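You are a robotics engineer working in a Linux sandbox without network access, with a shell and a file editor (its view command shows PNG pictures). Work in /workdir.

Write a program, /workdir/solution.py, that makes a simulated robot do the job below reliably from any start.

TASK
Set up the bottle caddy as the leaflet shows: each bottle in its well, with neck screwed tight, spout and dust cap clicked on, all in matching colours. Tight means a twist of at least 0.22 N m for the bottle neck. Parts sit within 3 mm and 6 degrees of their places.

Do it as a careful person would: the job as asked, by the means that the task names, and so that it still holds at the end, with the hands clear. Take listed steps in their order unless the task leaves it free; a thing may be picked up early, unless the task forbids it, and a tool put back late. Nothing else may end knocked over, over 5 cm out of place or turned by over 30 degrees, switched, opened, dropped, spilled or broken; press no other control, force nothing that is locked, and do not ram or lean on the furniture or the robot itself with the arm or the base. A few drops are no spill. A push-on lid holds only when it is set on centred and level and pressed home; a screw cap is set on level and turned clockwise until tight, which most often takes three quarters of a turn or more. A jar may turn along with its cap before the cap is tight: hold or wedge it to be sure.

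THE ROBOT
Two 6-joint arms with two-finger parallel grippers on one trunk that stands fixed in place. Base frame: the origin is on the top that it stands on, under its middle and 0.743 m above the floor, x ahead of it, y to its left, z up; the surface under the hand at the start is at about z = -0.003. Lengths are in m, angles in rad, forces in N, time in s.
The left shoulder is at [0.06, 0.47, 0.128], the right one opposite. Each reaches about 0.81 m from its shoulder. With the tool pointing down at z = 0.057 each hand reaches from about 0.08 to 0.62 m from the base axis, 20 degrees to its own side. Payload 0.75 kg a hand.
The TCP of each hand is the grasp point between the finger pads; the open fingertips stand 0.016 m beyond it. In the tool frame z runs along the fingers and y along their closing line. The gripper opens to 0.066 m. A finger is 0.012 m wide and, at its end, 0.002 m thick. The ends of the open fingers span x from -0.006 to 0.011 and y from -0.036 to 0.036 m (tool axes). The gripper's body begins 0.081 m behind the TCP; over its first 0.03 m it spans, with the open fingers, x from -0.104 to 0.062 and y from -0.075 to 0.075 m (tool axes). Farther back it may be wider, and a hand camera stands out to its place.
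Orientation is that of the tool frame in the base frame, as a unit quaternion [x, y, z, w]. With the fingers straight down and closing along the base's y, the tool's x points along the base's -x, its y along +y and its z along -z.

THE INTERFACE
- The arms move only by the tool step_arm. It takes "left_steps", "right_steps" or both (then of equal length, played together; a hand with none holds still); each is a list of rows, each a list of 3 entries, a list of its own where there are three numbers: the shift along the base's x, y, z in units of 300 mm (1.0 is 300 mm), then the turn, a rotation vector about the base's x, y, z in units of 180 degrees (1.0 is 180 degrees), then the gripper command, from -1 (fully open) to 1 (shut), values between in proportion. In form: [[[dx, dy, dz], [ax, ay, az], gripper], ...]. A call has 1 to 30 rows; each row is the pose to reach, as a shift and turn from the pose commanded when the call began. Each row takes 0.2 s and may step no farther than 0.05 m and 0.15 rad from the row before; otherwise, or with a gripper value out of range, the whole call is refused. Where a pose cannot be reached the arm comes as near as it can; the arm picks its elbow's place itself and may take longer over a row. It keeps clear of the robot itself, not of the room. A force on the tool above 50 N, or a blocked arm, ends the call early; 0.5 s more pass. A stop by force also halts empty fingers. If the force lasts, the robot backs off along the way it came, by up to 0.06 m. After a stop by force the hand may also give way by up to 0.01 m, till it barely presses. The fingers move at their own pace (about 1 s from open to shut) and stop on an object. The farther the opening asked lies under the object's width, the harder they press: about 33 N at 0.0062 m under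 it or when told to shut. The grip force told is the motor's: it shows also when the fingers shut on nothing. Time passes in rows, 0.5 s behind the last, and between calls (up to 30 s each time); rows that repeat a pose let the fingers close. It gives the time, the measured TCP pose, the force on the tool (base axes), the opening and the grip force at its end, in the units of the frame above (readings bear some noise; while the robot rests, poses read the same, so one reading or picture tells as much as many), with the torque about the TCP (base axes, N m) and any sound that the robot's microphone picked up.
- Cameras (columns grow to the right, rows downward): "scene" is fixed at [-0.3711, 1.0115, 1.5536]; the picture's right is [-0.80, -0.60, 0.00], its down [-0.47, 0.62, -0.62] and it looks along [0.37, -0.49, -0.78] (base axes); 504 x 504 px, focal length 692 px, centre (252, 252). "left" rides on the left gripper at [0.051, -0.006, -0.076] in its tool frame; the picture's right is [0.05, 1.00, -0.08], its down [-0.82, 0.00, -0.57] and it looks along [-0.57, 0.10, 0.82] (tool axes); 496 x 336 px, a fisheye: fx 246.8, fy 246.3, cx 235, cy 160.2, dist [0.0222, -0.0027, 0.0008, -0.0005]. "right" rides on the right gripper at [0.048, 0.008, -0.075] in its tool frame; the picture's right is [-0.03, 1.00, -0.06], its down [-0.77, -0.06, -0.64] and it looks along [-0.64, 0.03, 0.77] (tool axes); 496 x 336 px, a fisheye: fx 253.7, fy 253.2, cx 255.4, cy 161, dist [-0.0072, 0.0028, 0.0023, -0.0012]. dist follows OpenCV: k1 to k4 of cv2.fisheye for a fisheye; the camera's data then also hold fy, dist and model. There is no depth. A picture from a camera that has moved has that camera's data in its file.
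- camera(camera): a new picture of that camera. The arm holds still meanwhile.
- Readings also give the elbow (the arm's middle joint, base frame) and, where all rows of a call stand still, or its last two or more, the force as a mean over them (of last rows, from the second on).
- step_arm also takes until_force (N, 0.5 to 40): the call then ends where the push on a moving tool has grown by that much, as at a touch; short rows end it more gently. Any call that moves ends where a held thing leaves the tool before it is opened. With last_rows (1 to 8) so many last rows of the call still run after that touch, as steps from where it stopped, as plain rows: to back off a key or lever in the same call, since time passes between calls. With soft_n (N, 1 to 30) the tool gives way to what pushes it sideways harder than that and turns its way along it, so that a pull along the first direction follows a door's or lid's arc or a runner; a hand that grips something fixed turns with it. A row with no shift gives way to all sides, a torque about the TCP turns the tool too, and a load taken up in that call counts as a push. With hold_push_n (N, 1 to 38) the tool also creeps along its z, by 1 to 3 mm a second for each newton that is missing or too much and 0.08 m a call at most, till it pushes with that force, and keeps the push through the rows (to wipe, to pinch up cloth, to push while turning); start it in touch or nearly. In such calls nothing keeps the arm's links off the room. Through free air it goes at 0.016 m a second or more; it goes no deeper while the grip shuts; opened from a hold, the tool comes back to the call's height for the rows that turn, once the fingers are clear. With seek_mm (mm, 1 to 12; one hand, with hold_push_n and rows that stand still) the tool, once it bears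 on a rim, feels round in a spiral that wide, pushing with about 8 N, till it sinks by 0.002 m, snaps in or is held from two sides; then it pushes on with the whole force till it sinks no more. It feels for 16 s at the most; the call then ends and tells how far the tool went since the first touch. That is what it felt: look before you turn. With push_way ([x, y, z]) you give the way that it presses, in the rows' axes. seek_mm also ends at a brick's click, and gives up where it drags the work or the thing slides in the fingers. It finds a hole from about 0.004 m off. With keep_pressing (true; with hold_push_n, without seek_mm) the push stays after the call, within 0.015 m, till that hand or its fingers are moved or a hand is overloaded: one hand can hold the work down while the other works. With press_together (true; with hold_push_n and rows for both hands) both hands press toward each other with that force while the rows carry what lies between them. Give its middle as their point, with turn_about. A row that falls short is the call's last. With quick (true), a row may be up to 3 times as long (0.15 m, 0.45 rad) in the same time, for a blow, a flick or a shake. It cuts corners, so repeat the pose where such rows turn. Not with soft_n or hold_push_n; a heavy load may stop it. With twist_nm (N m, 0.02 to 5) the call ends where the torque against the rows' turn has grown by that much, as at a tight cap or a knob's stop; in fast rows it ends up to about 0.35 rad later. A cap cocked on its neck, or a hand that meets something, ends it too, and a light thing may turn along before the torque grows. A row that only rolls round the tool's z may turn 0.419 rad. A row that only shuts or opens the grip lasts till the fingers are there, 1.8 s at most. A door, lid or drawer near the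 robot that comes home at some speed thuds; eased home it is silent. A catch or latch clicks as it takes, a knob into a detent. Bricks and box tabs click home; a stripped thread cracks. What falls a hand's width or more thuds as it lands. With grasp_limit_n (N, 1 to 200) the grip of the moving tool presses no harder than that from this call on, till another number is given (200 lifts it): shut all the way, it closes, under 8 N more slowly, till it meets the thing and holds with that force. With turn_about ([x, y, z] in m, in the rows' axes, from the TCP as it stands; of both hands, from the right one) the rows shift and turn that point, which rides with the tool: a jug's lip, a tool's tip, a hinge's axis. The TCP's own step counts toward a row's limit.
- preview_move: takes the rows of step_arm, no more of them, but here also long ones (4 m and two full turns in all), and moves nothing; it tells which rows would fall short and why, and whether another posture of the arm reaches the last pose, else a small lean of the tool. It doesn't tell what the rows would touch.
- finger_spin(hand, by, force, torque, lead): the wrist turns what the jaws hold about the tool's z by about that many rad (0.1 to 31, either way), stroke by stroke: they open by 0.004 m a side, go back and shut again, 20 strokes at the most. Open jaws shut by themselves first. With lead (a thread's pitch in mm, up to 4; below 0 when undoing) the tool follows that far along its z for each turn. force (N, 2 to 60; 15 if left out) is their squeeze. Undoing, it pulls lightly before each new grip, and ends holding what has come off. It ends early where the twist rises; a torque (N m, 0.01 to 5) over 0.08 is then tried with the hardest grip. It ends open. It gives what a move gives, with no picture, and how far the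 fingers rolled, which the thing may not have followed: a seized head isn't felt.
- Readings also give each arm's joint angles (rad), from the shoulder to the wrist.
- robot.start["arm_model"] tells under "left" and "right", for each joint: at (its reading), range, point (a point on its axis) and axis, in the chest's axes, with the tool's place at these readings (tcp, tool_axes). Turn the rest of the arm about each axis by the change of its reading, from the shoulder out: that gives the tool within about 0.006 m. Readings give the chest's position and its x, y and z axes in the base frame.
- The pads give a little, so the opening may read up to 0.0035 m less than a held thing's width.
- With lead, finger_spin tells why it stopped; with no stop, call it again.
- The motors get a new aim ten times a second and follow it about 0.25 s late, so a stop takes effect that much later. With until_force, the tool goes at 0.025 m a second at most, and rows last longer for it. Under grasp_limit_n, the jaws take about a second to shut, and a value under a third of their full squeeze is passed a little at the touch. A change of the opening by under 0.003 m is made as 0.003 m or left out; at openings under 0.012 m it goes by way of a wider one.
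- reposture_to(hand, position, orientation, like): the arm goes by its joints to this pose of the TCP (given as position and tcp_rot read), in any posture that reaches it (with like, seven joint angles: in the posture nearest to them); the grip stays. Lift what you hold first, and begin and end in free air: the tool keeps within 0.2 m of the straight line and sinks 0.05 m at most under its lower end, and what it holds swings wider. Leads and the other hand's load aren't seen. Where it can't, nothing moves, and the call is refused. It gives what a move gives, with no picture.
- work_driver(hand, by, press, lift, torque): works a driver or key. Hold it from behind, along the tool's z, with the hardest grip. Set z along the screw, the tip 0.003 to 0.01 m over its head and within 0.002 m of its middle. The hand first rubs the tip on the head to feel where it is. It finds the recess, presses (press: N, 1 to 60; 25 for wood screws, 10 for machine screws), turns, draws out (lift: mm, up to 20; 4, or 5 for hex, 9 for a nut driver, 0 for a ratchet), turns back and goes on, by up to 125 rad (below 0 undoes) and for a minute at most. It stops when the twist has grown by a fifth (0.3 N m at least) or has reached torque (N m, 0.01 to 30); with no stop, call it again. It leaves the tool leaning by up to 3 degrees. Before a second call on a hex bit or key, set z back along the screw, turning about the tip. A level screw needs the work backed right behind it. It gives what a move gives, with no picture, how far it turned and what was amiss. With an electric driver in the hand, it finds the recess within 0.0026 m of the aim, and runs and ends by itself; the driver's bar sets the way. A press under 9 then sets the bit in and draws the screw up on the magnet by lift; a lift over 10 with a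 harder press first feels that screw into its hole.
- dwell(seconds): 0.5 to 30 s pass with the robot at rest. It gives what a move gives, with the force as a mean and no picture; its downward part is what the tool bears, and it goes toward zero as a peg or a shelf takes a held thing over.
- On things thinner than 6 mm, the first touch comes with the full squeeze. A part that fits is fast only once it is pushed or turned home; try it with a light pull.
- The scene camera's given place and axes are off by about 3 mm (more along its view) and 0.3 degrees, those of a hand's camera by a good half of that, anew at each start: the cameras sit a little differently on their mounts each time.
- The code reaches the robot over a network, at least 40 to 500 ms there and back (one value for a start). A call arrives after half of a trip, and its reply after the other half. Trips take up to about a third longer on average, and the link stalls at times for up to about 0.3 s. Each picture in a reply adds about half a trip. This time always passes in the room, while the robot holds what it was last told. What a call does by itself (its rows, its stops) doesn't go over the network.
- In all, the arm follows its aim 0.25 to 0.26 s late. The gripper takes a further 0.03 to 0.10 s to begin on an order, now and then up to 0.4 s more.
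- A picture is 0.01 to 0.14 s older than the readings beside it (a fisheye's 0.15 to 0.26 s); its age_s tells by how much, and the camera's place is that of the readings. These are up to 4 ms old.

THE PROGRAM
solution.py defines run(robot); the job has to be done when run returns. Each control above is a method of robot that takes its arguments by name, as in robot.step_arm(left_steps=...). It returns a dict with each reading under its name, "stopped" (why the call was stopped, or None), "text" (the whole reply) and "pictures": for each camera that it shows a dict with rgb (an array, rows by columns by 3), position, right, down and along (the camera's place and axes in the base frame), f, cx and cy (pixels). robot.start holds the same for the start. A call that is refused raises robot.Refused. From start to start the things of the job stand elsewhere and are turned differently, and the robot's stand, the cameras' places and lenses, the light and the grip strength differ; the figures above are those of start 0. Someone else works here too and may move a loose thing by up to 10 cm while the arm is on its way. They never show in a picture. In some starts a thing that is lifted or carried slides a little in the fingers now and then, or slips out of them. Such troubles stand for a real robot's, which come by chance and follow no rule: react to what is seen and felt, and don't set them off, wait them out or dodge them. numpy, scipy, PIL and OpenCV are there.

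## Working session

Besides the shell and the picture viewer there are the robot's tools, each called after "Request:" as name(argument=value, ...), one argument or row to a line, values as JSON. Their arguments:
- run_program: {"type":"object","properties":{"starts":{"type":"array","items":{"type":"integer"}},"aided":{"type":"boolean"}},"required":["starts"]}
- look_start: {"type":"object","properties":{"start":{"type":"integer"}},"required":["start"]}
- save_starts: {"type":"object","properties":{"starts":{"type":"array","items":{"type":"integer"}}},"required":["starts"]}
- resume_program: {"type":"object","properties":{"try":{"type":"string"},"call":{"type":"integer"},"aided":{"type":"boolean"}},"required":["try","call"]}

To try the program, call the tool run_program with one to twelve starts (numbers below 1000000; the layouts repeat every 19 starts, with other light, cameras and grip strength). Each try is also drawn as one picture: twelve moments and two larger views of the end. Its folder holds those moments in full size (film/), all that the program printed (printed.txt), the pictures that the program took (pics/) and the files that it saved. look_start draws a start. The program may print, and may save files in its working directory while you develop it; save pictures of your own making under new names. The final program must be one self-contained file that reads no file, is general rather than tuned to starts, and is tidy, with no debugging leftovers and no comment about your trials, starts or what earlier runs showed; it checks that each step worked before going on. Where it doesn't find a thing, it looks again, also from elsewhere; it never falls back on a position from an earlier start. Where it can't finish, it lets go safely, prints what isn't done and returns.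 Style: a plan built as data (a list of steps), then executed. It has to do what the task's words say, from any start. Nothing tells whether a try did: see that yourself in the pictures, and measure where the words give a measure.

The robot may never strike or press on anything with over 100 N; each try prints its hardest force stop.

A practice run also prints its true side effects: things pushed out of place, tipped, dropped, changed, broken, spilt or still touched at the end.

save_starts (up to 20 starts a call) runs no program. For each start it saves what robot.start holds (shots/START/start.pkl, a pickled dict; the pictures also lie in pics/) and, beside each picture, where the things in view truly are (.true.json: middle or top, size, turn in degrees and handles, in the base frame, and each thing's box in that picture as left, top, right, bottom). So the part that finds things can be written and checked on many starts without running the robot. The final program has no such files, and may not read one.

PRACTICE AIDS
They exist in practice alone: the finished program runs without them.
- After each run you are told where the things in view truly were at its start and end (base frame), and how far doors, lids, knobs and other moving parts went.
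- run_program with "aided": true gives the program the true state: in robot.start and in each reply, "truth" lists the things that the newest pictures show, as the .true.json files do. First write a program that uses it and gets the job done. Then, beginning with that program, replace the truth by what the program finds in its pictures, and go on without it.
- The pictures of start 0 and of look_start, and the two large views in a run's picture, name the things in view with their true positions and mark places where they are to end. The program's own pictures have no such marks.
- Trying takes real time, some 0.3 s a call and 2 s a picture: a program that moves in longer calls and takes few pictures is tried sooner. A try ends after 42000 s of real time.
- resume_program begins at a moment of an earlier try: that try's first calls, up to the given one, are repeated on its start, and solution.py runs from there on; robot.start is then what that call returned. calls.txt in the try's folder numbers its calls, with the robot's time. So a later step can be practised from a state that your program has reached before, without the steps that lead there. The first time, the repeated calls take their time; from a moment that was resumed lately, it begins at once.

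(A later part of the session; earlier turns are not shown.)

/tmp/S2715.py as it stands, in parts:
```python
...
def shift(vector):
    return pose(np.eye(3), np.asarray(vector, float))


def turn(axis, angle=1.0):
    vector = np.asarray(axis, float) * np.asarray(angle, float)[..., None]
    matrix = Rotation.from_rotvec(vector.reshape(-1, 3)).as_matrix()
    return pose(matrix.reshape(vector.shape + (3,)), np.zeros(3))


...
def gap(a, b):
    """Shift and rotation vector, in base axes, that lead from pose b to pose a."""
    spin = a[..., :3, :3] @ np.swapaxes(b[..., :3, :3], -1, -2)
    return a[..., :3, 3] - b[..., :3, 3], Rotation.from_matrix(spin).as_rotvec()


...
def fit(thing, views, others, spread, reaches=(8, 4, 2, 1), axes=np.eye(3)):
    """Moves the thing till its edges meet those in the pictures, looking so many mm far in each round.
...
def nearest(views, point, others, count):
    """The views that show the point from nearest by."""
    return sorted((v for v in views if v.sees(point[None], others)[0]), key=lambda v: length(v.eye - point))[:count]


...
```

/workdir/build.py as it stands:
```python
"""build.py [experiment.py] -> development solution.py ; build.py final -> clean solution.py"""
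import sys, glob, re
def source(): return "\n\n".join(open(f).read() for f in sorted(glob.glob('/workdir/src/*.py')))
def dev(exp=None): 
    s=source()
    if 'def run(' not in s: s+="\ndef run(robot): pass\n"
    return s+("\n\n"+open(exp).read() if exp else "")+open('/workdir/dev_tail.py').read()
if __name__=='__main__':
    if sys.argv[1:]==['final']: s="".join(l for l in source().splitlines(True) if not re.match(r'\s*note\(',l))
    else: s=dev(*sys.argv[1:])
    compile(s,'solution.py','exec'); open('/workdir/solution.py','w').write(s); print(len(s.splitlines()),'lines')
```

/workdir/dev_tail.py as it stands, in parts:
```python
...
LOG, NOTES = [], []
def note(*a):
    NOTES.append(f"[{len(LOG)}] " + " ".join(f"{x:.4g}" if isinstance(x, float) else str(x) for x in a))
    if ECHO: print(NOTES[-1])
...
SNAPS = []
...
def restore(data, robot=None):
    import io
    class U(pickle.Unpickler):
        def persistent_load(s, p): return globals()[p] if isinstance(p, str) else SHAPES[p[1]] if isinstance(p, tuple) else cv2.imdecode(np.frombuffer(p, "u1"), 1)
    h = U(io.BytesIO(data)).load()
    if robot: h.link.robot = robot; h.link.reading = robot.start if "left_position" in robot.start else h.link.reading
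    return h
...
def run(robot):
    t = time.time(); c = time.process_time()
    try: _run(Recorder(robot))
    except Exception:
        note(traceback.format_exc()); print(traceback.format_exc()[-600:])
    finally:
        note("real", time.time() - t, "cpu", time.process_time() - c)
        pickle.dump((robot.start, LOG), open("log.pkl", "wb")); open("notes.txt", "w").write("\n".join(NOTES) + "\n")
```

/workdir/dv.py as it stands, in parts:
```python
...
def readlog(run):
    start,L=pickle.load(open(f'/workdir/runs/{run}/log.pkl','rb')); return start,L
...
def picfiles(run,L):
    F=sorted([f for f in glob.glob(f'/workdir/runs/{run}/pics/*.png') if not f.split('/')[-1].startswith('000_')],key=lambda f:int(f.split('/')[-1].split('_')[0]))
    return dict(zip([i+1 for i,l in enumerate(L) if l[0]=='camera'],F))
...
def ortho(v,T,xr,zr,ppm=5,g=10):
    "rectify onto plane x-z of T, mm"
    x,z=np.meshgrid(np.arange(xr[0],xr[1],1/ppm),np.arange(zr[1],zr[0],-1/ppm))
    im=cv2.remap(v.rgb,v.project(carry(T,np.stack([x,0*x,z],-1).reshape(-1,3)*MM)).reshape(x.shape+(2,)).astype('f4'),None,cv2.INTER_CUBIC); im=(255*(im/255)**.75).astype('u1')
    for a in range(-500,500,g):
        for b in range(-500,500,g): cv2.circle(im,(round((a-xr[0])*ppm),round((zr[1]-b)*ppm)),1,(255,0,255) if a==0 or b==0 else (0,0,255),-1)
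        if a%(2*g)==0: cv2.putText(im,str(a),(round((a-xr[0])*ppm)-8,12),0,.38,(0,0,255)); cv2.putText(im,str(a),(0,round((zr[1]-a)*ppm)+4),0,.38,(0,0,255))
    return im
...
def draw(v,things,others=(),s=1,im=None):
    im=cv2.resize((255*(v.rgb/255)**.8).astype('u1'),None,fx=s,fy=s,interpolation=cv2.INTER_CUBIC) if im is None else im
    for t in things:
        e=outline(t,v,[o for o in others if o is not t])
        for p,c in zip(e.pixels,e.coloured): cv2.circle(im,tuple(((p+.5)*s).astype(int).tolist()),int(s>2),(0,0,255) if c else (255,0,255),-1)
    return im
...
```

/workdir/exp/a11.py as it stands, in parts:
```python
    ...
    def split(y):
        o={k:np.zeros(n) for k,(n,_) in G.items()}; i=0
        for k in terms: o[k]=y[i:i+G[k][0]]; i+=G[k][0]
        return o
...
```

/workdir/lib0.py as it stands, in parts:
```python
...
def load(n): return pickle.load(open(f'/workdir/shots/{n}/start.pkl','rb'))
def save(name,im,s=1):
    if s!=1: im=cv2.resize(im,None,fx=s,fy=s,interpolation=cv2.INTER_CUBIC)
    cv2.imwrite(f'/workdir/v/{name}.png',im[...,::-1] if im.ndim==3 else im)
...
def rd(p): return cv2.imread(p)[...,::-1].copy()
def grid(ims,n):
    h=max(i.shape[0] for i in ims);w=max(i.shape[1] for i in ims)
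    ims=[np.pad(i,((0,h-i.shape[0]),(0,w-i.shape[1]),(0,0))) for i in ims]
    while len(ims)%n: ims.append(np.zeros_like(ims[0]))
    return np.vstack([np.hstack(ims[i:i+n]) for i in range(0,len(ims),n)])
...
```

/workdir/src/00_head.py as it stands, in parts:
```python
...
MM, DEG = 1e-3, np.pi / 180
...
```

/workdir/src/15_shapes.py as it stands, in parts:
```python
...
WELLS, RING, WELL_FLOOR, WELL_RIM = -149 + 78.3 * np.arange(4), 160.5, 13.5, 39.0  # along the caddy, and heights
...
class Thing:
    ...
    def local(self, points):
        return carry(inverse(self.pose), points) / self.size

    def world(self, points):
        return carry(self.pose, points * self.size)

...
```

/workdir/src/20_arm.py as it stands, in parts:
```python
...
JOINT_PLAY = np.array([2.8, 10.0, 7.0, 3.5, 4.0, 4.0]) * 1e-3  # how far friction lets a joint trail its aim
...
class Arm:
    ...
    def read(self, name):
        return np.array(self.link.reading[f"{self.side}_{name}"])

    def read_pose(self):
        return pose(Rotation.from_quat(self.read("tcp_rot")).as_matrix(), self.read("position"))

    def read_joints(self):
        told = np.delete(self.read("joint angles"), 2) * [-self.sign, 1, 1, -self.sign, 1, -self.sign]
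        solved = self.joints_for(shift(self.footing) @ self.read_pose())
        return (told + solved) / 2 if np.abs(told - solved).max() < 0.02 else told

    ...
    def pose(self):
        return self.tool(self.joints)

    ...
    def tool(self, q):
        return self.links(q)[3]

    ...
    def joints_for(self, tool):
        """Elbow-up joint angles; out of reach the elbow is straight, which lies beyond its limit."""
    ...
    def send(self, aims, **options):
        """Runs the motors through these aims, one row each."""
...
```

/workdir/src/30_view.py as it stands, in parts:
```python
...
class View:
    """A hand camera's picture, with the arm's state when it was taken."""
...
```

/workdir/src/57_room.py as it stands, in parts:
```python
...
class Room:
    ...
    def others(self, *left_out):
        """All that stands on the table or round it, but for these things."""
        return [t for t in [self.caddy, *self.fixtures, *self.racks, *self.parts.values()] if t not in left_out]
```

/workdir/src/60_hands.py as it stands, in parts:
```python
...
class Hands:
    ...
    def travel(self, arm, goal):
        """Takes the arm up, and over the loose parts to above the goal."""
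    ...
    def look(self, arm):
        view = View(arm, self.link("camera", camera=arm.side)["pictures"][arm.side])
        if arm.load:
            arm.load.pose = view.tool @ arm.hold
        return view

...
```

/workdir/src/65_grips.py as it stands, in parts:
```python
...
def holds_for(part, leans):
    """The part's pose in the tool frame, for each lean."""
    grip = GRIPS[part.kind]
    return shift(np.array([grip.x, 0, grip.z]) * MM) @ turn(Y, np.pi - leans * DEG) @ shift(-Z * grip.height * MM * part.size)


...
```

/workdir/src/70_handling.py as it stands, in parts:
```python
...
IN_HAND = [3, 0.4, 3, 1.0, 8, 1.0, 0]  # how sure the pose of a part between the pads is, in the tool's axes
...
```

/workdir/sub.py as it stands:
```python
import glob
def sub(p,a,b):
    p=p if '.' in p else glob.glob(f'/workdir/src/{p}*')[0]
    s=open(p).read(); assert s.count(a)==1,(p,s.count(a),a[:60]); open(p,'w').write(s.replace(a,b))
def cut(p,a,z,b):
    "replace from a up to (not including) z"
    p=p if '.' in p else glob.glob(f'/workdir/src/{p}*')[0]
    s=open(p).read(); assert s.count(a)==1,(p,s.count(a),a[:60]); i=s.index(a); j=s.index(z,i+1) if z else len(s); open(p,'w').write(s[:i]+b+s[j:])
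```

Request:
run_program(
  starts=[4,0,10,11],
  aided=true,
)

```text
start 4: the program ran to its end; ended at 413 s after 256 calls; force stops 0; side effects: pb agave neck is still touched; picture: runs/008_start4/film.png
truly, at the start (base frame, m): lime bottle middle [0.549, 0.468, 0.054], turned 155.0 degrees; orange bottle middle [0.447, 0.275, 0.054], turned 54.0 degrees; hibiscus bottle middle [0.589, 0.264, 0.054], turned -151.0 degrees; agave bottle middle [0.419, -0.002, 0.054], turned -9.0 degrees; copper jigger middle [0.182, -0.057, 0.043], turned 99.0 degrees; bottle neck middle [0.527, -0.433, 0.022], turned -64.0 degrees; pour spout middle [0.228, -0.474, 0.009], turned 11.0 degrees; dust cap middle [0.17, 0.253, 0.005], turned 85.0 degrees; bottle neck middle [0.275, -0.58, 0.022], turned -72.0 degrees; pour spout middle [0.31, -0.477, 0.01], turned -15.0 degrees; dust cap middle [0.303, 0.212, 0.005], turned 75.0 degrees; bottle neck middle [0.558, -0.301, 0.022], turned -5.0 degrees; pour spout middle [0.323, -0.296, 0.01], turned 157.0 degrees; dust cap middle [0.538, 0.324, 0.005], turned 110.0 degrees; bottle neck middle [0.078, -0.284, 0.022], turned 168.0 degrees; pour spout middle [0.082, -0.218, 0.01], turned 177.0 degrees
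truly, at the end (base frame, m): lime bottle middle [0.3, 0.128, 0.074], turned 179.0 degrees; orange bottle middle [0.299, 0.043, 0.074], turned -91.0 degrees; hibiscus bottle middle [0.297, -0.041, 0.074], turned 179.0 degrees; agave bottle middle [0.296, -0.126, 0.074], turned -1.0 degrees; copper jigger middle [0.182, -0.057, 0.043], turned 99.0 degrees; pour spout middle [0.228, -0.474, 0.009], turned 11.0 degrees; dust cap middle [0.17, 0.253, 0.005], turned 85.0 degrees; bottle neck middle [0.275, -0.58, 0.022], turned -72.0 degrees; pour spout middle [0.31, -0.477, 0.01], turned -15.0 degrees; bottle neck middle [0.558, -0.301, 0.022], turned -5.0 degrees; pour spout middle [0.323, -0.296, 0.01], turned 157.0 degrees; dust cap middle [0.538, 0.324, 0.005], turned 110.0 degrees; bottle neck middle [0.297, -0.126, 0.156], turned 179.0 degrees; pour spout middle [0.082, -0.218, 0.01], turned 177.0 degrees; dust cap middle [0.195, 0.469, 0.005], turned -162.0 degrees; bottle caddy middle [0.297, -0.034, 0.02], turned -91.0 degrees

start 0: the program ran to its end; ended at 201 s after 103 calls; force stops 1, the hardest at 56 N; side effects: pb lime is still touched; picture: runs/008_start0/film.png
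truly, at the start (base frame, m): lime bottle middle [0.436, 0.065, 0.051], turned 85.0 degrees; orange bottle middle [0.33, 0.37, 0.051], turned -161.0 degrees; hibiscus bottle middle [0.445, 0.364, 0.051], turned -136.0 degrees; agave bottle middle [0.391, 0.244, 0.051], turned -57.0 degrees; copper jigger middle [0.186, -0.244, 0.04], turned 82.0 degrees; bottle neck middle [0.235, -0.508, 0.02], turned 48.0 degrees; pour spout middle [0.509, -0.292, 0.009], turned -11.0 degrees; dust cap middle [0.348, 0.467, 0.004], turned 94.0 degrees; bottle neck middle [0.222, -0.303, 0.02], turned -142.0 degrees; pour spout middle [0.395, -0.142, 0.009], turned 1.0 degrees; dust cap middle [0.16, 0.051, 0.004], turned -116.0 degrees; bottle neck middle [0.423, -0.019, 0.02], turned 168.0 degrees; pour spout middle [0.301, -0.305, 0.009], turned -14.0 degrees; dust cap middle [0.508, 0.472, 0.004], turned 119.0 degrees; bottle neck middle [0.172, -0.09, 0.02], turned -154.0 degrees; dust cap middle [0.406, 0.486, 0.004], turned -166.0 degrees
truly, at the end (base frame, m): lime bottle middle [0.324, 0.149, 0.091], turned -90.0 degrees; orange bottle middle [0.33, 0.37, 0.051], turned -161.0 degrees; hibiscus bottle middle [0.445, 0.364, 0.051], turned -136.0 degrees; agave bottle middle [0.391, 0.244, 0.051], turned -57.0 degrees; copper jigger middle [0.186, -0.244, 0.04], turned 82.0 degrees; bottle neck middle [0.235, -0.508, 0.02], turned 48.0 degrees; pour spout middle [0.509, -0.292, 0.009], turned -11.0 degrees; dust cap middle [0.348, 0.467, 0.004], turned 94.0 degrees; bottle neck middle [0.222, -0.303, 0.02], turned -142.0 degrees; pour spout middle [0.395, -0.142, 0.009], turned 1.0 degrees; dust cap middle [0.16, 0.051, 0.004], turned -116.0 degrees; bottle neck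 middle [0.423, -0.019, 0.02], turned 168.0 degrees; pour spout middle [0.301, -0.305, 0.009], turned -14.0 degrees; dust cap middle [0.508, 0.472, 0.004], turned 119.0 degrees; bottle neck middle [0.172, -0.09, 0.02], turned -154.0 degrees; pour spout middle [0.439, -0.491, 0.009], turned -19.0 degrees
green bottle the left arm stopped: stopped in row 6 (left hand): the force on the tool passed its limit at 56 N (the readings are from after the stop); the commanded pose is now the measured one

start 10: the program ran to its end; ended at 182 s after 87 calls; force stops 0; side effects: pb lime is still touched; picture: runs/008_start10/film.png
truly, at the start (base frame, m): lime bottle middle [0.144, 0.354, 0.047], turned 106.0 degrees; orange bottle middle [0.438, -0.021, 0.047], turned -101.0 degrees; hibiscus bottle middle [0.464, 0.424, 0.047], turned -50.0 degrees; agave bottle middle [0.332, 0.369, 0.047], turned 91.0 degrees; copper jigger middle [0.125, -0.104, 0.037], turned 171.0 degrees; bottle neck middle [0.286, -0.454, 0.015], turned 8.0 degrees; pour spout middle [0.168, -0.299, 0.003], turned -107.0 degrees; dust cap middle [0.439, 0.326, -0.001], turned 122.0 degrees; bottle neck middle [0.272, -0.285, 0.015], turned -27.0 degrees; pour spout middle [0.382, -0.22, 0.003], turned 117.0 degrees; dust cap middle [0.153, 0.09, -0.001], turned -135.0 degrees; bottle neck middle [0.358, -0.326, 0.015], turned -132.0 degrees; pour spout middle [0.352, -0.464, 0.003], turned 88.0 degrees; dust cap middle [0.49, 0.341, -0.001], turned 138.0 degrees; pour spout middle [0.413, 0.108, 0.003], turned -155.0 degrees; dust cap middle [0.351, 0.532, -0.001], turned 135.0 degrees
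truly, at the end (base frame, m): lime bottle middle [0.313, 0.181, 0.112], turned -178.0 degrees; orange bottle middle [0.438, -0.021, 0.047], turned -101.0 degrees; hibiscus bottle middle [0.464, 0.424, 0.047], turned -50.0 degrees; agave bottle middle [0.332, 0.369, 0.047], turned 91.0 degrees; copper jigger middle [0.125, -0.104, 0.037], turned 171.0 degrees; bottle neck middle [0.286, -0.454, 0.015], turned 8.0 degrees; pour spout middle [0.168, -0.299, 0.003], turned -107.0 degrees; dust cap middle [0.439, 0.326, -0.001], turned 122.0 degrees; bottle neck middle [0.272, -0.285, 0.015], turned -27.0 degrees; pour spout middle [0.382, -0.22, 0.003], turned 117.0 degrees; dust cap middle [0.153, 0.09, -0.001], turned -135.0 degrees; bottle neck middle [0.358, -0.326, 0.015], turned -132.0 degrees; pour spout middle [0.352, -0.464, 0.003], turned 88.0 degrees; dust cap middle [0.49, 0.341, -0.001], turned 138.0 degrees; bottle neck middle [0.582, -0.204, 0.015], turned -67.0 degrees; pour spout middle [0.413, 0.108, 0.003], turned -155.0 degrees
green bottle the walnut caddy is not where it should be

start 11: the program ran to its end; ended at 210 s after 115 calls; force stops 0; side effects: the hand isn't clear of pb lime; picture: runs/008_start11/film.png
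truly, at the start (base frame, m): lime bottle middle [0.353, 0.315, 0.05], turned -75.0 degrees; orange bottle middle [0.308, 0.409, 0.05], turned 73.0 degrees; hibiscus bottle middle [0.436, 0.143, 0.05], turned 117.0 degrees; agave bottle middle [0.635, 0.354, 0.05], turned 97.0 degrees; copper jigger middle [0.061, -0.32, 0.04], turned 81.0 degrees; bottle neck middle [0.555, -0.279, 0.02], turned -168.0 degrees; pour spout middle [0.502, -0.395, 0.009], turned -86.0 degrees; dust cap middle [0.147, 0.242, 0.005], turned -148.0 degrees; bottle neck middle [0.355, -0.318, 0.02], turned 64.0 degrees; pour spout middle [0.442, -0.153, 0.01], turned -130.0 degrees; bottle neck middle [0.026, -0.109, 0.02], turned 128.0 degrees; pour spout middle [0.457, -0.494, 0.009], turned -25.0 degrees; dust cap middle [0.29, 0.325, 0.005], turned 114.0 degrees; bottle neck middle [0.276, -0.332, 0.02], turned 5.0 degrees; pour spout middle [0.437, 0.031, 0.01], turned -66.0 degrees; dust cap middle [0.212, 0.098, 0.006], turned -154.0 degrees
truly, at the end (base frame, m): lime bottle middle [0.328, 0.123, 0.067], turned -7.0 degrees; orange bottle middle [0.308, 0.409, 0.05], turned 73.0 degrees; hibiscus bottle middle [0.436, 0.143, 0.05], turned 117.0 degrees; agave bottle middle [0.635, 0.354, 0.05], turned 97.0 degrees; copper jigger middle [0.061, -0.32, 0.04], turned 81.0 degrees; bottle neck middle [0.555, -0.279, 0.02], turned -168.0 degrees; pour spout middle [0.502, -0.395, 0.009], turned -86.0 degrees; dust cap middle [0.147, 0.242, 0.005], turned -148.0 degrees; bottle neck middle [0.355, -0.318, 0.02], turned 64.0 degrees; pour spout middle [0.442, -0.153, 0.01], turned -130.0 degrees; dust cap middle [0.451, 0.261, 0.005], turned 103.0 degrees; bottle neck middle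 [0.026, -0.109, 0.02], turned 128.0 degrees; pour spout middle [0.457, -0.494, 0.009], turned -25.0 degrees; dust cap middle [0.29, 0.325, 0.005], turned 114.0 degrees; bottle neck middle [0.276, -0.332, 0.02], turned 5.0 degrees; pour spout middle [0.437, 0.031, 0.01], turned -66.0 degrees
Traceback (most recent call last):
  File "solution.py", line 1410, in run
    try: _run(Recorder(robot))
         ~~~~^^^^^^^^^^^^^^^^^
  File "solution.py", line 1346, in experiment
    part = h.room.parts[kind, colour]; note("STEP", part)
           ~~~~~~~~~~~~^^^^^^^^^^^^^^
KeyError: ('bottle', 'orange')
```

```bash
cd /workdir && python3 - <<'E'
import sys; sys.path.insert(0,'/workdir')
from sub import *
sub('/workdir/dev_tail.py','pickle.dump((robot.start, LOG), open("log.pkl", "wb"));','pickle.dump((robot.start, LOG), open("log.pkl", "wb")); pickle.dump(SNAPS, open("snaps.pkl", "wb"));')
E
ls runs/008_start0; grep glide runs/008_start0/notes.txt | head -32 | awk 'NR%3==0' | cut -c1-120; sed -n '/STEP/,$p' runs/008_start0/notes.txt | cut -c1-170;  sed -n '/STEP/,$p' runs/008_start10/notes.txt | grep -v glide| cut -c1-170
```

```text
calls.txt
film
film.png
log.pkl
notes.txt
pics
printed.txt
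solution.py
state_68.pkl
[4]         glide 9 [ 0.5  0.7 -0.7] [ 3.  -1.6  4.8 -1.5 -4.1  6.1]
[10]         glide 9 [-0.5  0.1  0.2] [ 0.3  1.3 -2.9 -2.9  3.7 -1.7]
[17]         glide 28 [ 0.6  0.1 -1.9] [-0.4  1.3  7.4  3.7 -4.1 -4.8]
[23]         glide 9 [ 1.3  0.5 -4.9] [ 3.1 12.8 -5.5 -0.8  7.   6. ]
[29]         glide 16 [-1.  -0.6 -1.3] [-2.5 -2.6  8.4  0.1 -7.6  4.9]
[35]         glide 2 [ 0.7  1.  -0.1] [ 2.6 -1.6  2.   1.7 -5.2  2.7]
[40]         glide 12 [-0.4  0.6  0.9] [ 1.9 -1.  -2.3  1.   1.9  4.3]
[46]         glide 7 [-1.  -0.6 -0.6] [ 1.4 -4.3  7.5  2.1 -4.8 -2.1]
[53]         glide 8 [-1.2  0.6 -0.7] [ 5.3 -3.   7.3 -1.9 -5.5  6.3]
[59]         glide 11 [1.5 0.9 1.3] [-4.   3.7 -8.6 12.2 -0.6 -9.8]
[68] STEP green bottle
[68]     choice green bottle [0.4, 2.3]
[69]         glide 4 [ 0.1  0.1 -0. ] [ 1.   0.8 -0.7 -1.   0.4  7. ]
[71]         glide 33 [ 1.2 -1.4  2.3] [-3.6 -2.6 -1.2 10.1 -8.6 -2.2]
[72]     refit green bottle 1 0.71 [0.4 0.3 1.8] [ 0.3 -0.3  0.4] #0
[73]         glide 5 [-2.  -0.9 -0.5] [-1.7  0.1  1.  -6.1  2.3 -6.3]
[74]     refit green bottle 1 0.4 [-0.1 -0.2 -0.5] [-0.1  0.3  0.1] #1
[75]         glide 7 [ 0.9  1.1 -0.8] [ 1.2  2.7 -2.2  3.4  3.4  2.3]
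[76]     refit green bottle 2 0.73 [ 0.  -0.1 -0.1] [-0.   0.4 -0.2] #2
[77]         glide 5 [-0.6 -0.4  0.4] [-1.7 -4.7  7.6  1.  -7.5  1. ]
[78]     refit green bottle 3 0.83 [ 0.1  0.1 -0.6] [-0.   0.1  0. ] #3
[79]         glide 2 [ 0.   0.2 -0.6] [ 1.9  1.8 -1.7 -4.7  2.  -0.2]
[80]     took green bottle 47.4 47.57 33.0
[81]         glide 6 [ 0.4  0.4 -4.4] [ 0.4 11.5 -6.5  1.5  6.5  1.9]
[82]     refit green bottle 1 0.84 [ 0.5 -0.  -0.1] [0.3 0.3 0.1] #4
[82]     choice green bottle [0.2]
[84]         glide 36 [-0.8 -0.9  0.5] [ -0.7   8.7 -13.3  -5.   14.6  -4. ]
[85]         glide 8 [1.1 2.  2. ] [ 1.7 -6.4  1.8  7.2  1.   7.4]
[86]     refit green bottle 1 0.87 [0.  0.  0.1] [-0.2  0.2 -0. ] #5
[86]     refit walnut caddy 1 0.85 [0.6 0.6 2.1] [ 0.2  0.6 -0.1] #6
[87]         glide 4 [-0.6 -1.2  0.4] [-1.2 -2.4  2.2 -3.9 -5.4  1. ]
[88]     refit green bottle 1 0.88 [-0.   0.   0.1] [0. 0. 0.] #7
[88]     refit walnut caddy 2 0.81 [-0.1  0.1 -0.3] [0.1 0.6 0. ] #8
[89]         glide 3 [-1.5 -0.4  0. ] [-3.8 -2.   2.8  1.  -0.6 -3.4]
[90]         glide 2 [ 0.7  0.  -0.6] [ 4.1  3.5 -2.7 -5.8  1.7 -0.9]
[91]         glide 2 [ 0.3 -0.1 -2. ] [-3.8  3.3  1.4  8.8 -4.3 -1.5]
[92]         glide 2 [-1.4  1.1 -1.5] [ 0.1  1.1  4.2 -1.6  2.7 -1.8]
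[93]         glide 2 [ 2.  -1.2  2.2] [  0.5   1.2 -10.    2.1   2.4   0.7]
[94]         glide 2 [-0.9  0.  -0.9] [ 1.7  0.   3.7 -6.9 -1.8  2.5]
[95]     refit green bottle 1 0.88 [-0.  -0.   0.1] [ 0. -0. -0.] #9
[95]     refit walnut caddy 2 0.85 [-0.1 -1.8 -2.1] [-0.4  0.6  0.1] #10
[96]         glide 2 [0.7 0.8 2.2] [ 3.1 -5.8  1.1 -1.3 -0.1  5. ]
[97]         glide 2 [1.2 1.  1.3] [ 2.8 -3.7  0.5  2.  -0.5 -8.7]
[98]         glide 2 [1.5 1.  1.7] [ 2.8 -2.  -3.3  3.1  3.6 -6.9]
[99]         glide 2 [1.2 1.5 1.2] [ 3.  -1.6 -1.8  3.3  4.4 -0.2]
[100]         glide 2 [1.2 1.5 1.2] [ 3.  -1.6 -1.8  3.3  4.4 -0.2]
[101]         glide 2 [1.3 1.4 1. ] [ 3.  -1.7 -1.3  3.3  3.  -0.1]
[102]         glide 6 [ 0.5  2.5 16.2] [  6.3 -28.2 -14.3  -2.3  31.2  -8.2]
[103]    robot: step_arm ['stopped in row 6 (left hand): the force on the tool passed its limit at 56 N (the readings are from after the stop); the commanded pose is now 
[103] SETBACK the left arm stopped: stopped in row 6 (left hand): the force on the tool passed its limit at 56 N (the readings are from after the stop); the commanded pos
[103] real 245.3 cpu 31.75
[68] STEP green bottle
[68]     choice green bottle [0.6, inf]
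[71]     refit green bottle 1 0.76 [0.5 0.4 3. ] [ 0.1 -0.6 -1.5] #0
[73]     refit green bottle 1 0.73 [ 0.6  0.5 -0.1] [ 0.8 -0.5  0.1] #1
[75]     refit green bottle 2 0.48 [-0.1 -0.1 -0.9] [0.1 0.2 0.1] #2
[78]     refit green bottle 3 0.67 [-0.1 -1.1 -0.1] [-1.3  0.2 -0. ] #3
[82]     took green bottle 50.2 50.19 33.0
[84]     refit green bottle 1 0.77 [ 0.2 -0.   0.2] [ 0.3  0.1 -0.5] #4
[84]     choice green bottle [0.2]
[87]     refit green bottle 1 0.69 [0.2 0.  0.3] [-0.5  0.5 -0.1] #5
[87]     refit walnut caddy 1 0.28 [ 0.8 -0.5  1.1] [ 0.   0.1 -0. ] #6
[87] SETBACK the walnut caddy is not where it should be
[87] real 214.5 cpu 30.9
```

```bash
cd /workdir && cat >> dv.py <<'E'
def state(run,n=None):
    F=sorted(glob.glob(f'/workdir/runs/{run}/state_*.pkl'),key=lambda f:int(f.split('_')[-1][:-4]))
    return restore(open(F[0] if n is None else f'/workdir/runs/{run}/state_{n}.pkl','rb').read())
def viewsof(run,h,lo=0,hi=10**9):
    start,L=readlog(run); F=picfiles(run,L); V={}; h.link.reading=start
    for i,(n,k,o,t) in enumerate(L):
        if isinstance(o,str): continue
        if 'left_position' in o: h.link.reading=o
        if n=='camera' and k['camera']!='scene' and i+1 in F and lo<=i+1<=hi:
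            a=h.arms[k['camera']=='right']; v=View(a,{**o['pictures'][a.side],'rgb':rd(F[i+1])}); v.read=h.link.reading; v.truth=o.get('truth'); v.qr=a.read_joints(); V[i+1]=v
    return V
def snaps(run,ids,n=5):
    s=pickle.load(open(f'/workdir/runs/{run}/snaps.pkl','rb')); return [cv2.imdecode(s[i],1) for i in ids if i<len(s)]
E
cat > /tmp/t.py <<'E'
from dv import *
h=state('008_start0'); V=viewsof('008_start0',h,70); R=h.room; a=h.arms[0]; b=R.parts['bottle','green']
ims=[]
for i in (86,88,95):
    v=V[i]; b.pose=v.tool@holds_for(b,np.array(7.5)); b.pose=fit(b,[v],[],IN_HAND,(4,2,1),v.tool[:3,:3])[0].pose
    c,s=fit(R.caddy,[v],R.others(R.caddy),[4,4,3,.4,.4,2,0],(6,3,1.5,1,1)); print(i,s,(c.centre-R.caddy.centre)/MM,gap(c.pose,R.caddy.pose)[1]/DEG,((v.reading-v.qr)*1e3).round(1))
    ims.append(draw(v,[c,b],R.others(R.caddy),1.3))
print([t for t in V[95].truth if 'caddy' in t['name'] or 'lime' in t['name']], b.centre)
h=state('008_start10'); v=viewsof('008_start10',h,87)[87]; ims.append(draw(v,[h.room.caddy],[],1.3))
save('t',grid(ims,2))
start,L=readlog('008_start0')
for i in range(88,103):
    o=L[i][2]
    if 'left_position' in o: a.link.reading=o; print(i+1,(a.joints_for(shift(a.footing)@a.read_pose())*1e3).round(1),a.read('joint angles'),a.read('force'))
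E
./py /tmp/t.py
```

```text
86 0.8495695473988691 [0.6353 0.5192 2.1482] [ 0.1351  0.6148 -0.1007] [ 0.1  1.1 -2.3  1.6  0.3 -2.3]
88 0.8283857995500584 [ 0.3181 -0.9321  0.5288] [-0.3207  0.6554 -0.0248] [-0.1 -0.1 -0.3  0.9 -0.7 -2.4]
95 0.783050232021648 [ 0.7799 -1.0733 -0.0918] [-0.0576  0.3306 -0.0659] [-1.1  0.6 -1.   1.9 -0.1 -2.1]
[{'name': 'lime bottle', 'centre': [0.322, 0.148, 0.093], 'size': [0.049, 0.049, 0.108], 'yaw': -91.0, 'tilt': 2, 'foot_top_z': [0.039, 0.148]}] [0.3205 0.1499 0.0953]
89 [-812.4  303.2 1532.5 -148.4 1418.2 -773.5] [0.812 0.304 0.    1.532 0.148 1.419 0.771] [-5.8  4.3 -0.8]
90 [-803.6  309.1 1526.5 -155.  1420.8 -769.6] [0.805 0.309 0.    1.527 0.155 1.421 0.77 ] [-5.9  6.  -1.8]
91 [-812.4  308.7 1530.7 -139.7 1414.9 -770.8] [0.812 0.309 0.    1.531 0.141 1.415 0.77 ] [ 7.5 -6.8 -0.3]
92 [-808.7  306.4 1533.3 -149.5 1421.8 -771.5] [0.808 0.307 0.    1.534 0.152 1.422 0.77 ] [ 0.8 -1.7 -4.3]
93 [-807.8  306.5 1518.9 -146.2 1422.2 -768.4] [0.808 0.307 0.    1.52  0.148 1.421 0.768] [ 1.2 -1.8 -2.4]
94 [-807.4  306.2 1532.3 -155.2 1417.9 -766.8] [0.806 0.305 0.    1.534 0.157 1.417 0.766] [ 6.5 -6.5  0.3]
96 [-799.8  308.3 1529.6 -162.8 1414.3 -755.4] [0.799 0.309 0.    1.529 0.164 1.415 0.754] [-4.6  5.3 -0.4]
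97 [-800.4  310.7 1528.5 -159.3 1413.4 -768.7] [0.799 0.311 0.    1.529 0.161 1.415 0.768] [-5.4  7.3  2.2]
98 [-800.5  313.  1524.8 -159.1 1417.7 -767.2] [0.799 0.312 0.    1.525 0.159 1.419 0.766] [-3.7  6.2  2.1]
99 [-800.   313.9 1525.8 -158.7 1419.2 -760.7] [0.799 0.312 0.    1.527 0.159 1.419 0.759] [ 0.2  2.9 10.8]
100 [-800.   313.9 1525.8 -158.7 1419.2 -760.7] [0.799 0.312 0.    1.527 0.159 1.419 0.759] [ 0.5  2.8 13.7]
101 [-800.   313.6 1526.9 -158.7 1418.4 -760.6] [0.799 0.312 0.    1.527 0.159 1.417 0.759] [-0.5  6.1 14.8]
102 [-796.5  300.6 1548.5 -165.1 1395.7 -763.2] [0.798 0.302 0.    1.548 0.166 1.398 0.763] [-5.2 13.7 40.6]
103 [-796.1  294.6 1557.8 -166.5 1385.5 -759.5] [0.796 0.295 0.    1.559 0.169 1.386 0.759] [-1.   2.3  0.1]
```

View /workdir/v/t.png

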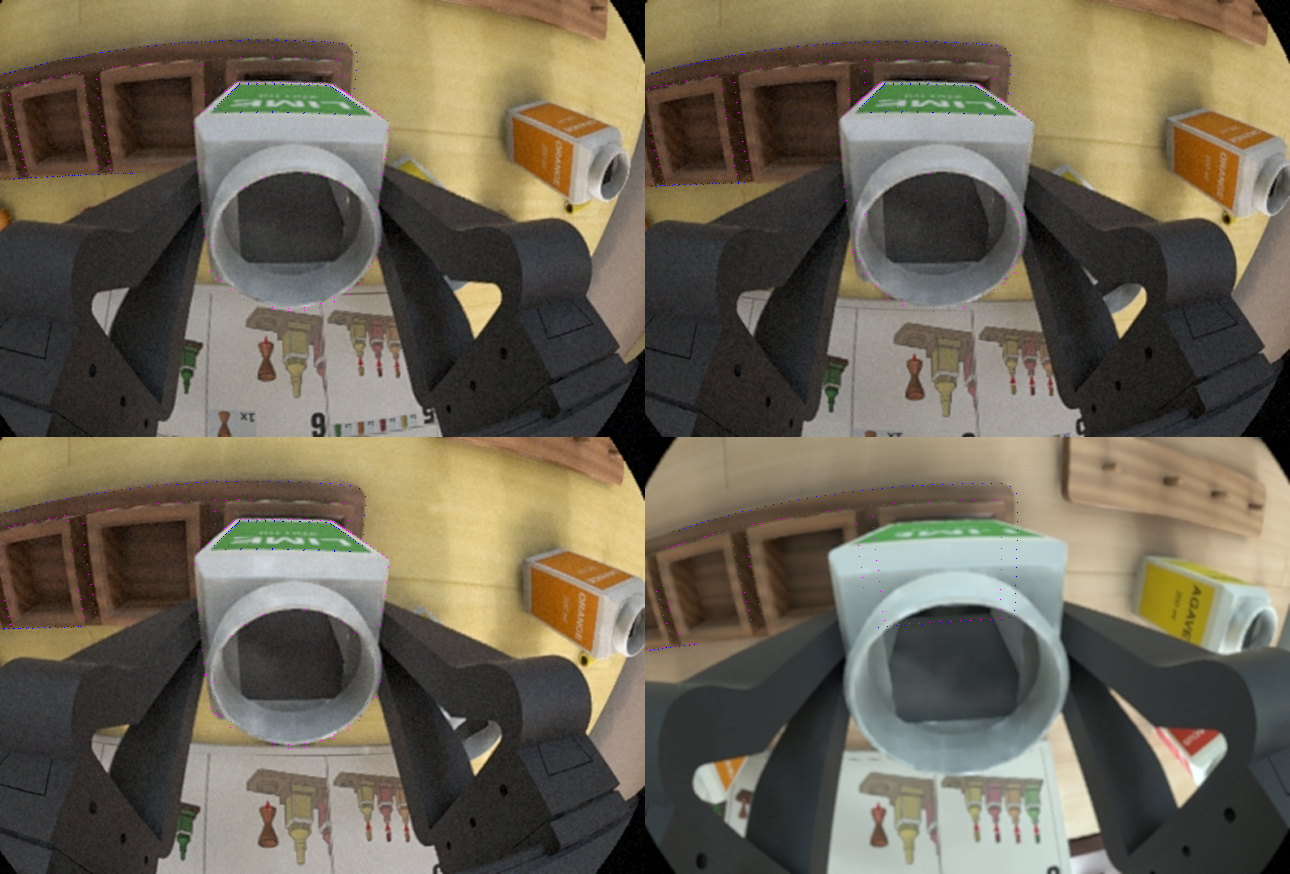

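```bash
cd /workdir && cat exp/shp.py | head -40; cat > /tmp/t.py <<'E'
from dv import *
ims=[]
for run,i,x in (('008_start0',95,WELLS[1]),('008_start10',87,WELLS[1])):
    h=state(run); v=viewsof(run,h,i,i)[i]; R=h.room; c=R.caddy
    T=c.pose@shift(np.array([x,0,39])*MM*c.size)@turn(X,-np.pi/2)@np.diag([c.size]*3+[1])
    ims.append(ortho(v,T,(-50,125),(-50,50),3.7)); print(c.local(v.eye)/MM-[x,0,0],c.size)
    for v in nearest(h.overview,c.world(X*RING*MM),[],1):
        ims.append(ortho(v,T@shift(X*(RING-x)*MM),(-120,55),(-50,50),3.7)); print(c.local(v.eye)/MM-[RING,0,0])
save('t',grid(ims,2))
E
./py /tmp/t.py; grep -E "took| in \[|STEP|caddy" runs/008_start4/notes.txt | cut -c1-130
```

```text
from dv import *
def refine(items,kind):
    "items: (thing, views, others). per-group radial / axial corrections in nominal mm, poses marginalised"
    keys={}; rows=[]
    for i,(p,W,O) in enumerate(items):
        q,s=fit(p,W,O,[9,9,9,4,4,9,0],(5,3,1,1))
        if s<.4: continue
        A=[];B=[];G=[];y=[];w=[]
        for v in W:
            e=outline(q,v,O)
            if len(e.points)<5: continue
            o,st=feel(e,q.colour,2.5); P=e.points/MM
            if kind=='caddy':
                cx=np.r_[WELLS,RING]; c=cx[abs(P[:,:1]-cx).argmin(1)]; pl=(P[:,2]<WELL_FLOOR+.1); c=c*~pl; L=P-np.outer(c,X); isx=np.where(pl,abs(P[:,0])>196,abs(L[:,0])>abs(L[:,1])); rad=np.where(isx[:,None],X,Y)*np.sign(L); ring=(c==RING); rad[ring]=unit(L*[1,1,0])[ring]
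                g=[('plate'+'yx'[int(a)] if b else 'ring' if r else 'well',round(z/6)*6) for a,b,r,z in zip(isx,pl,ring,P[:,2])]
            else:
                box=(kind=='bottle')&(P[:,2]<92); rad=np.where(box[:,None],np.where((abs(P[:,:1])>abs(P[:,1:2]))!=e.coloured[:,None],X,Y)*np.sign(P),unit(P*[1,1,0])); zs=q.shape.pieces[...,2].ravel()/MM
                g=[('ring',round(z,1),round(r) if not (b and c) else 0) if abs(zs-z).min()<.01 else ('side',int(z//(q.shape.height/MM/4)),round(r/4)*4 if not b else round(r)) for z,r,b,c in zip(P[:,2],dot(P,rad),box,e.coloured)]
            d=lambda t,dp:dot(v.project(t.world(e.points+dp))-e.pixels,e.normals)
            A.append(np.c_[d(q,rad*1e-4),d(q,Z*1e-4)]*10); B.append(np.stack([d(q.at(nudged(q.pose,x*1e-4)),0)*10 for x in np.eye(6)],1)); G+=[keys.setdefault(k,len(keys)) for k in g]; y.append(o); w.append(st/(1+(o/1.5)**2))
        rows.append([np.concatenate(x) for x in (A,B,y,w)]+[np.array(G)])
    N=np.eye(2*len(keys))*3; b=np.zeros(len(N)); cnt=np.zeros(len(keys))
    for A,B,y,w,G in rows:
        M=np.zeros((len(y),len(N))); M[np.arange(len(y)),2*G]=A[:,0]; M[np.arange(len(y)),2*G+1]=A[:,1]; M=np.c_[M,y]*w[:,None]; B=B*w[:,None]; M-=B@np.linalg.solve(B.T@B+1e-6*np.eye(6),B.T@M); N+=M[:,:-1].T@M[:,:-1]; b+=M[:,:-1].T@M[:,-1]; cnt+=np.bincount(G,w,len(keys))
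    x=np.linalg.solve(N,b).reshape(-1,2); print(kind,len(rows),'; '.join(f"{' '.join(map(str,k))}: {x[i,0]:.2f}"+(f" z{x[i,1]:.2f}" if k[0]!='side' else '') for k,i in sorted(keys.items()) if cnt[i]>cnt.max()/40))
if __name__=='__main__':
    I={}
    for n in range(10):
        arms,V,R=pickle.load(open(f'/tmp/r{n}.pkl','rb')); F=[Thing(p.kind,p.colour,p.pose,p.size) for p in pickle.load(open(f'/tmp/p{n}.pkl','rb'))+[R.caddy]]
        for p in F:
            for a in arms:
                O=[o for o in F if o is not p]+[R.leaflet]; W=[v for v in nearest([v for v in V if v.arm is a],p.centre,O,8) if length(v.eye-p.centre)<.42]
                if len(W)>3: I.setdefault(p.kind,[]).append((p,W,O))
    for k in I: refine(I[k],k)
    link,arms,V,P=cached('006_start3',60); S.calibrate=lambda *a:P; R=Room(arms,V[:20]); F=[]; S.ECHO=False
    for kind in ('bottle','jigger','neck','spout','cap'):
        for c in (COLOURS if kind!='jigger' else ['copper']):
            p=find_part(Thing(kind,c,np.eye(4),R.size),V[:20],[R.leaflet,R.caddy]+F,lambda p:R.level,RESTS[kind][:1])[0]
            if p and kind=='cap' and open_end(p,V[:63],F)<0: p.pose=p.pose@shift(Z*p.height)@turn(Y,np.pi)
            if p: F.append(p)
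[-73.5356 -35.5912 206.6105] 0.9972826207741698
[ -88.0951 -203.0182  299.0729]
[-76.449  -30.8714 209.4511] 1.0522986232195304
[ -75.8751 -193.7229  283.0972]
[68] caddy [ 0.2935 -0.0364  0.0012] [-0.3186 -0.1362 -1.9096] 1.062 0.7564
[68] STEP green bottle
[79]     took green bottle 51 50.67 32.9
[84]     refit walnut caddy 1 0.79 [ 0.9 -0.4 -0.1] [-0.1  0.2  0.3] #6
[87]     refit walnut caddy 2 0.79 [-0.1  0.   0. ] [-0.1  0.3 -0. ] #8
[94]     refit walnut caddy 2 0.77 [-0.1  0.1  0. ] [-0.1  0.2 -0.1] #10
[102]     in [ 0.1 -3.5 22.2] [-7.4 18.1 39.2]
[105] STEP orange bottle
[117]     took orange bottle 51 50.67 32.5
[123]     refit walnut caddy 1 0.71 [ 1.1  1.1 -1.4] [0.1 0.1 0.2] #18
[125]     refit walnut caddy 2 0.74 [-0.1 -0.   0.1] [0.1 0.1 0. ] #20
[132]     refit walnut caddy 2 0.74 [-0.  -0.1 -0.4] [-0.1  0.1 -0. ] #22
[140]     in [-1.1  0.1  5.5] [ 0.4  1.2 15. ]
[143] STEP red bottle
[159]     took red bottle 51 50.67 33.0
[164]     refit walnut caddy 1 0.68 [ 0.7  1.6 -0.9] [0.  0.1 0.2] #30
[171]     refit walnut caddy 2 0.75 [ 0.   0.1 -0.7] [0.  0.2 0.1] #32
[178]     refit walnut caddy 2 0.73 [ 0.1 -0.1 -0.3] [-0.   0.1 -0. ] #34
[186]     in [ 0.5 -1.9  5.2] [ 1.5 -4.6 11. ]
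[189] STEP yellow bottle
[201]     took yellow bottle 51 50.67 32.7
[206]     refit walnut caddy 1 0.45 [-0.5  1.9 -1.3] [0.  0.1 0.3] #42
[208]     refit walnut caddy 2 0.45 [ 0.1  0.2 -0.9] [0.  0.2 0.2] #44
[215]     refit walnut caddy 2 0.43 [-0.  -0.1  0.6] [-0.   0.2  0.1] #46
[222]     in [-0.8  2.4  6.3] [ -3.  -10.4  22.2]
[225] STEP yellow neck
[234]     took yellow neck 51 50.99 32.2
```

View /workdir/v/t.png

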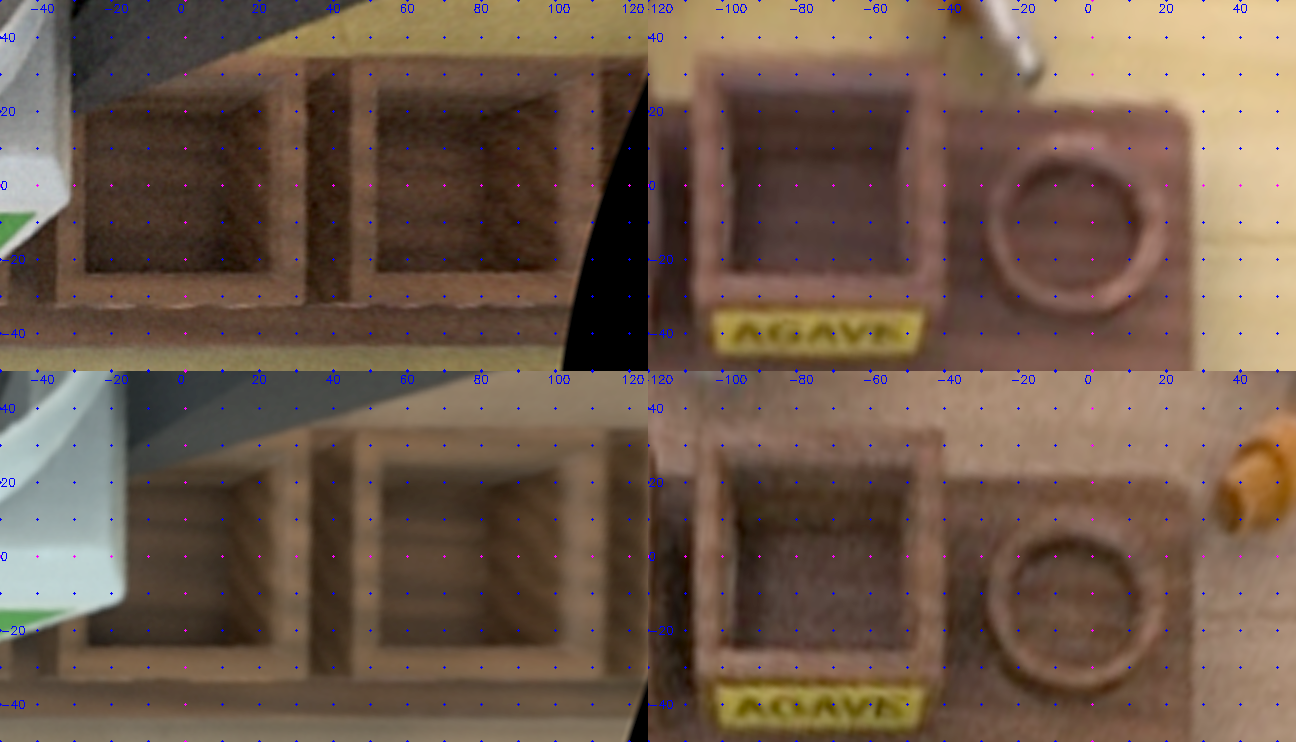

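```bash
cd /workdir && cat > exp/e7.py <<'E'
def experiment(robot):
    h = restore(open('/workdir/runs/008_start0/state_68.pkl', 'rb').read(), robot); arm = h.arms[0]
    q0 = arm.joints_for(shift([0.30, 0.06, 0.17]) @ turn(Z, -0.5) @ turn(Y, np.pi - 0.5))
    h.travel(arm, q0)
    try: arm.send([arm.aim + 0.02 * k * np.array([1, -1, 0, 0, 0, 0]) for k in (1, 2, 3)], until_force=0.5)
    except Setback as e: note(e)
    D = []
    def go(tag, aims, look=False):
        arm.send(aims); D.append((tag, arm.aim, arm.read_joints(), arm.read("force"), arm.read("moment"), len(LOG)))
        if look: h.look(arm)
    a0 = arm.aim.copy(); P = JOINT_PLAY
    go("still", [a0] * 2)
    for s in [*np.arange(0, 2.5, .25), *np.arange(2.5, -2.5, -.25), *np.arange(-2.5, 1.3, .25)]: go("sweep", [a0 + s * P] * 2)
    go("creep", [a0 + 5 * P])
    for k in range(4): go("creep", [a0 + 5 * P] * (1 + 3 * k))
    rng = np.random.default_rng(0)
    for k in range(10):
        a = a0 + rng.normal(0, 2e-3, 6); go("side", [a - 2 * P, a - 2 * P, a + 0.6 * P, a + P, a + P], True)
    for k in range(10):
        a = a0 + rng.normal(0, 2e-3, 6); go("gauss", [a + P * s * (-1) ** i for i, s in enumerate(np.linspace(2, 0.5, 9))] + [a], True)
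    pickle.dump(D, open("D.pkl", "wb"))
E
python3 build.py exp/e7.py; cat > /tmp/t.py <<'E'
from dv import *
for r in glob.glob('runs/00[3-8]*'):
    try: start,L=readlog(r[5:])
    except Exception: continue
    T=[t for l in L if not isinstance(l[2],str) for t in l[2].get('truth') or [] if 'caddy' in t['name'] or 'rack' in t['name']]
    if T: print(r,T[0])
E
./py /tmp/t.py
```

```text
1420 lines
```

Request:
resume_program(
  try="008_start0",
  call=67,
)

```text
start 0: the program ran to its end; ended at 179 s after 56 calls; force stops 0; side effects: none; picture: runs/009_start0/film.png
truly, at the start (base frame, m): lime bottle middle [0.436, 0.065, 0.051], turned 85.0 degrees; orange bottle middle [0.33, 0.37, 0.051], turned -161.0 degrees; hibiscus bottle middle [0.445, 0.364, 0.051], turned -136.0 degrees; agave bottle middle [0.391, 0.244, 0.051], turned -57.0 degrees; copper jigger middle [0.186, -0.244, 0.04], turned 82.0 degrees; bottle neck middle [0.235, -0.508, 0.02], turned 48.0 degrees; pour spout middle [0.509, -0.292, 0.009], turned -11.0 degrees; dust cap middle [0.348, 0.467, 0.004], turned 94.0 degrees; bottle neck middle [0.222, -0.303, 0.02], turned -142.0 degrees; pour spout middle [0.395, -0.142, 0.009], turned 1.0 degrees; dust cap middle [0.16, 0.051, 0.004], turned -116.0 degrees; bottle neck middle [0.423, -0.019, 0.02], turned 168.0 degrees; pour spout middle [0.301, -0.305, 0.009], turned -14.0 degrees; dust cap middle [0.508, 0.472, 0.004], turned 119.0 degrees; bottle neck middle [0.172, -0.09, 0.02], turned -154.0 degrees; dust cap middle [0.406, 0.486, 0.004], turned -166.0 degrees
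truly, at the end (base frame, m): lime bottle middle [0.436, 0.065, 0.051], turned 85.0 degrees; orange bottle middle [0.33, 0.37, 0.051], turned -161.0 degrees; hibiscus bottle middle [0.445, 0.364, 0.051], turned -136.0 degrees; agave bottle middle [0.391, 0.244, 0.051], turned -57.0 degrees; copper jigger middle [0.186, -0.244, 0.04], turned 82.0 degrees; bottle neck middle [0.235, -0.508, 0.02], turned 48.0 degrees; pour spout middle [0.509, -0.292, 0.009], turned -11.0 degrees; dust cap middle [0.348, 0.467, 0.004], turned 94.0 degrees; bottle neck middle [0.222, -0.303, 0.02], turned -142.0 degrees; pour spout middle [0.395, -0.142, 0.009], turned 1.0 degrees; dust cap middle [0.16, 0.051, 0.004], turned -116.0 degrees; bottle neck middle [0.423, -0.019, 0.02], turned 168.0 degrees; pour spout middle [0.301, -0.305, 0.009], turned -14.0 degrees; dust cap middle [0.508, 0.472, 0.004], turned 119.0 degrees; bottle neck middle [0.172, -0.09, 0.02], turned -154.0 degrees; pour spout middle [0.439, -0.491, 0.009], turned -19.0 degrees
e)
                                     ~~^^^^^^^^^^^^^^^^^^^^^^^^^^^^^^^^^^^^^^^^^^^^^^^^^^^^^^^^^^^^^^^^^
  File "solution.py", line 1350, in go
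    arm.send(aims); D.append((tag, arm.aim, arm.read_joints(), arm.read("force"), arm.read("moment"), len(LOG)))
    ~~~~~~~~^^^^^^
  File "solution.py", line 463, in send
    reply = self.link("step_arm", **{f"{self.side}_steps": rows}, **options)
  File "solution.py", line 334, in __call__
    raise Setback(f"{control} was refused: {refusal}") from refusal
<run_path>.Setback: step_arm was refused: row 1 steps farther than a row can; nothing moved
```

```bash
cd /workdir && head -5 runs/009_start0/notes.txt | cut -c1-330; sed -i 's/    rng = np.random.default_rng(0)/    rng = np.random.default_rng(0); go("x", [a0 + 2 * P, a0])/' exp/e7.py && python3 build.py exp/e7.py
```

```text
[1]         glide 4 [ 0.1 -0.2  0.8] [-0.4  1.5 -4.3 -0.7  4.2  1.5]
[2]         glide 16 [-0.6 -0.3 -3.3] [ 0.1  5.8  1.1 -4.3 -0.7  2.5]
[3]    robot: step_arm ["stopped in row 1 (left hand): the force on the tool changed by as much as was asked; the commanded pose now lies on the row's line, as far along as the tool got"]
[3] the left arm stopped: stopped in row 1 (left hand): the force on the tool changed by as much as was asked; the commanded pose now lies on the row's line, as far along as the tool got
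[56] Traceback (most recent call last):
1420 lines
```

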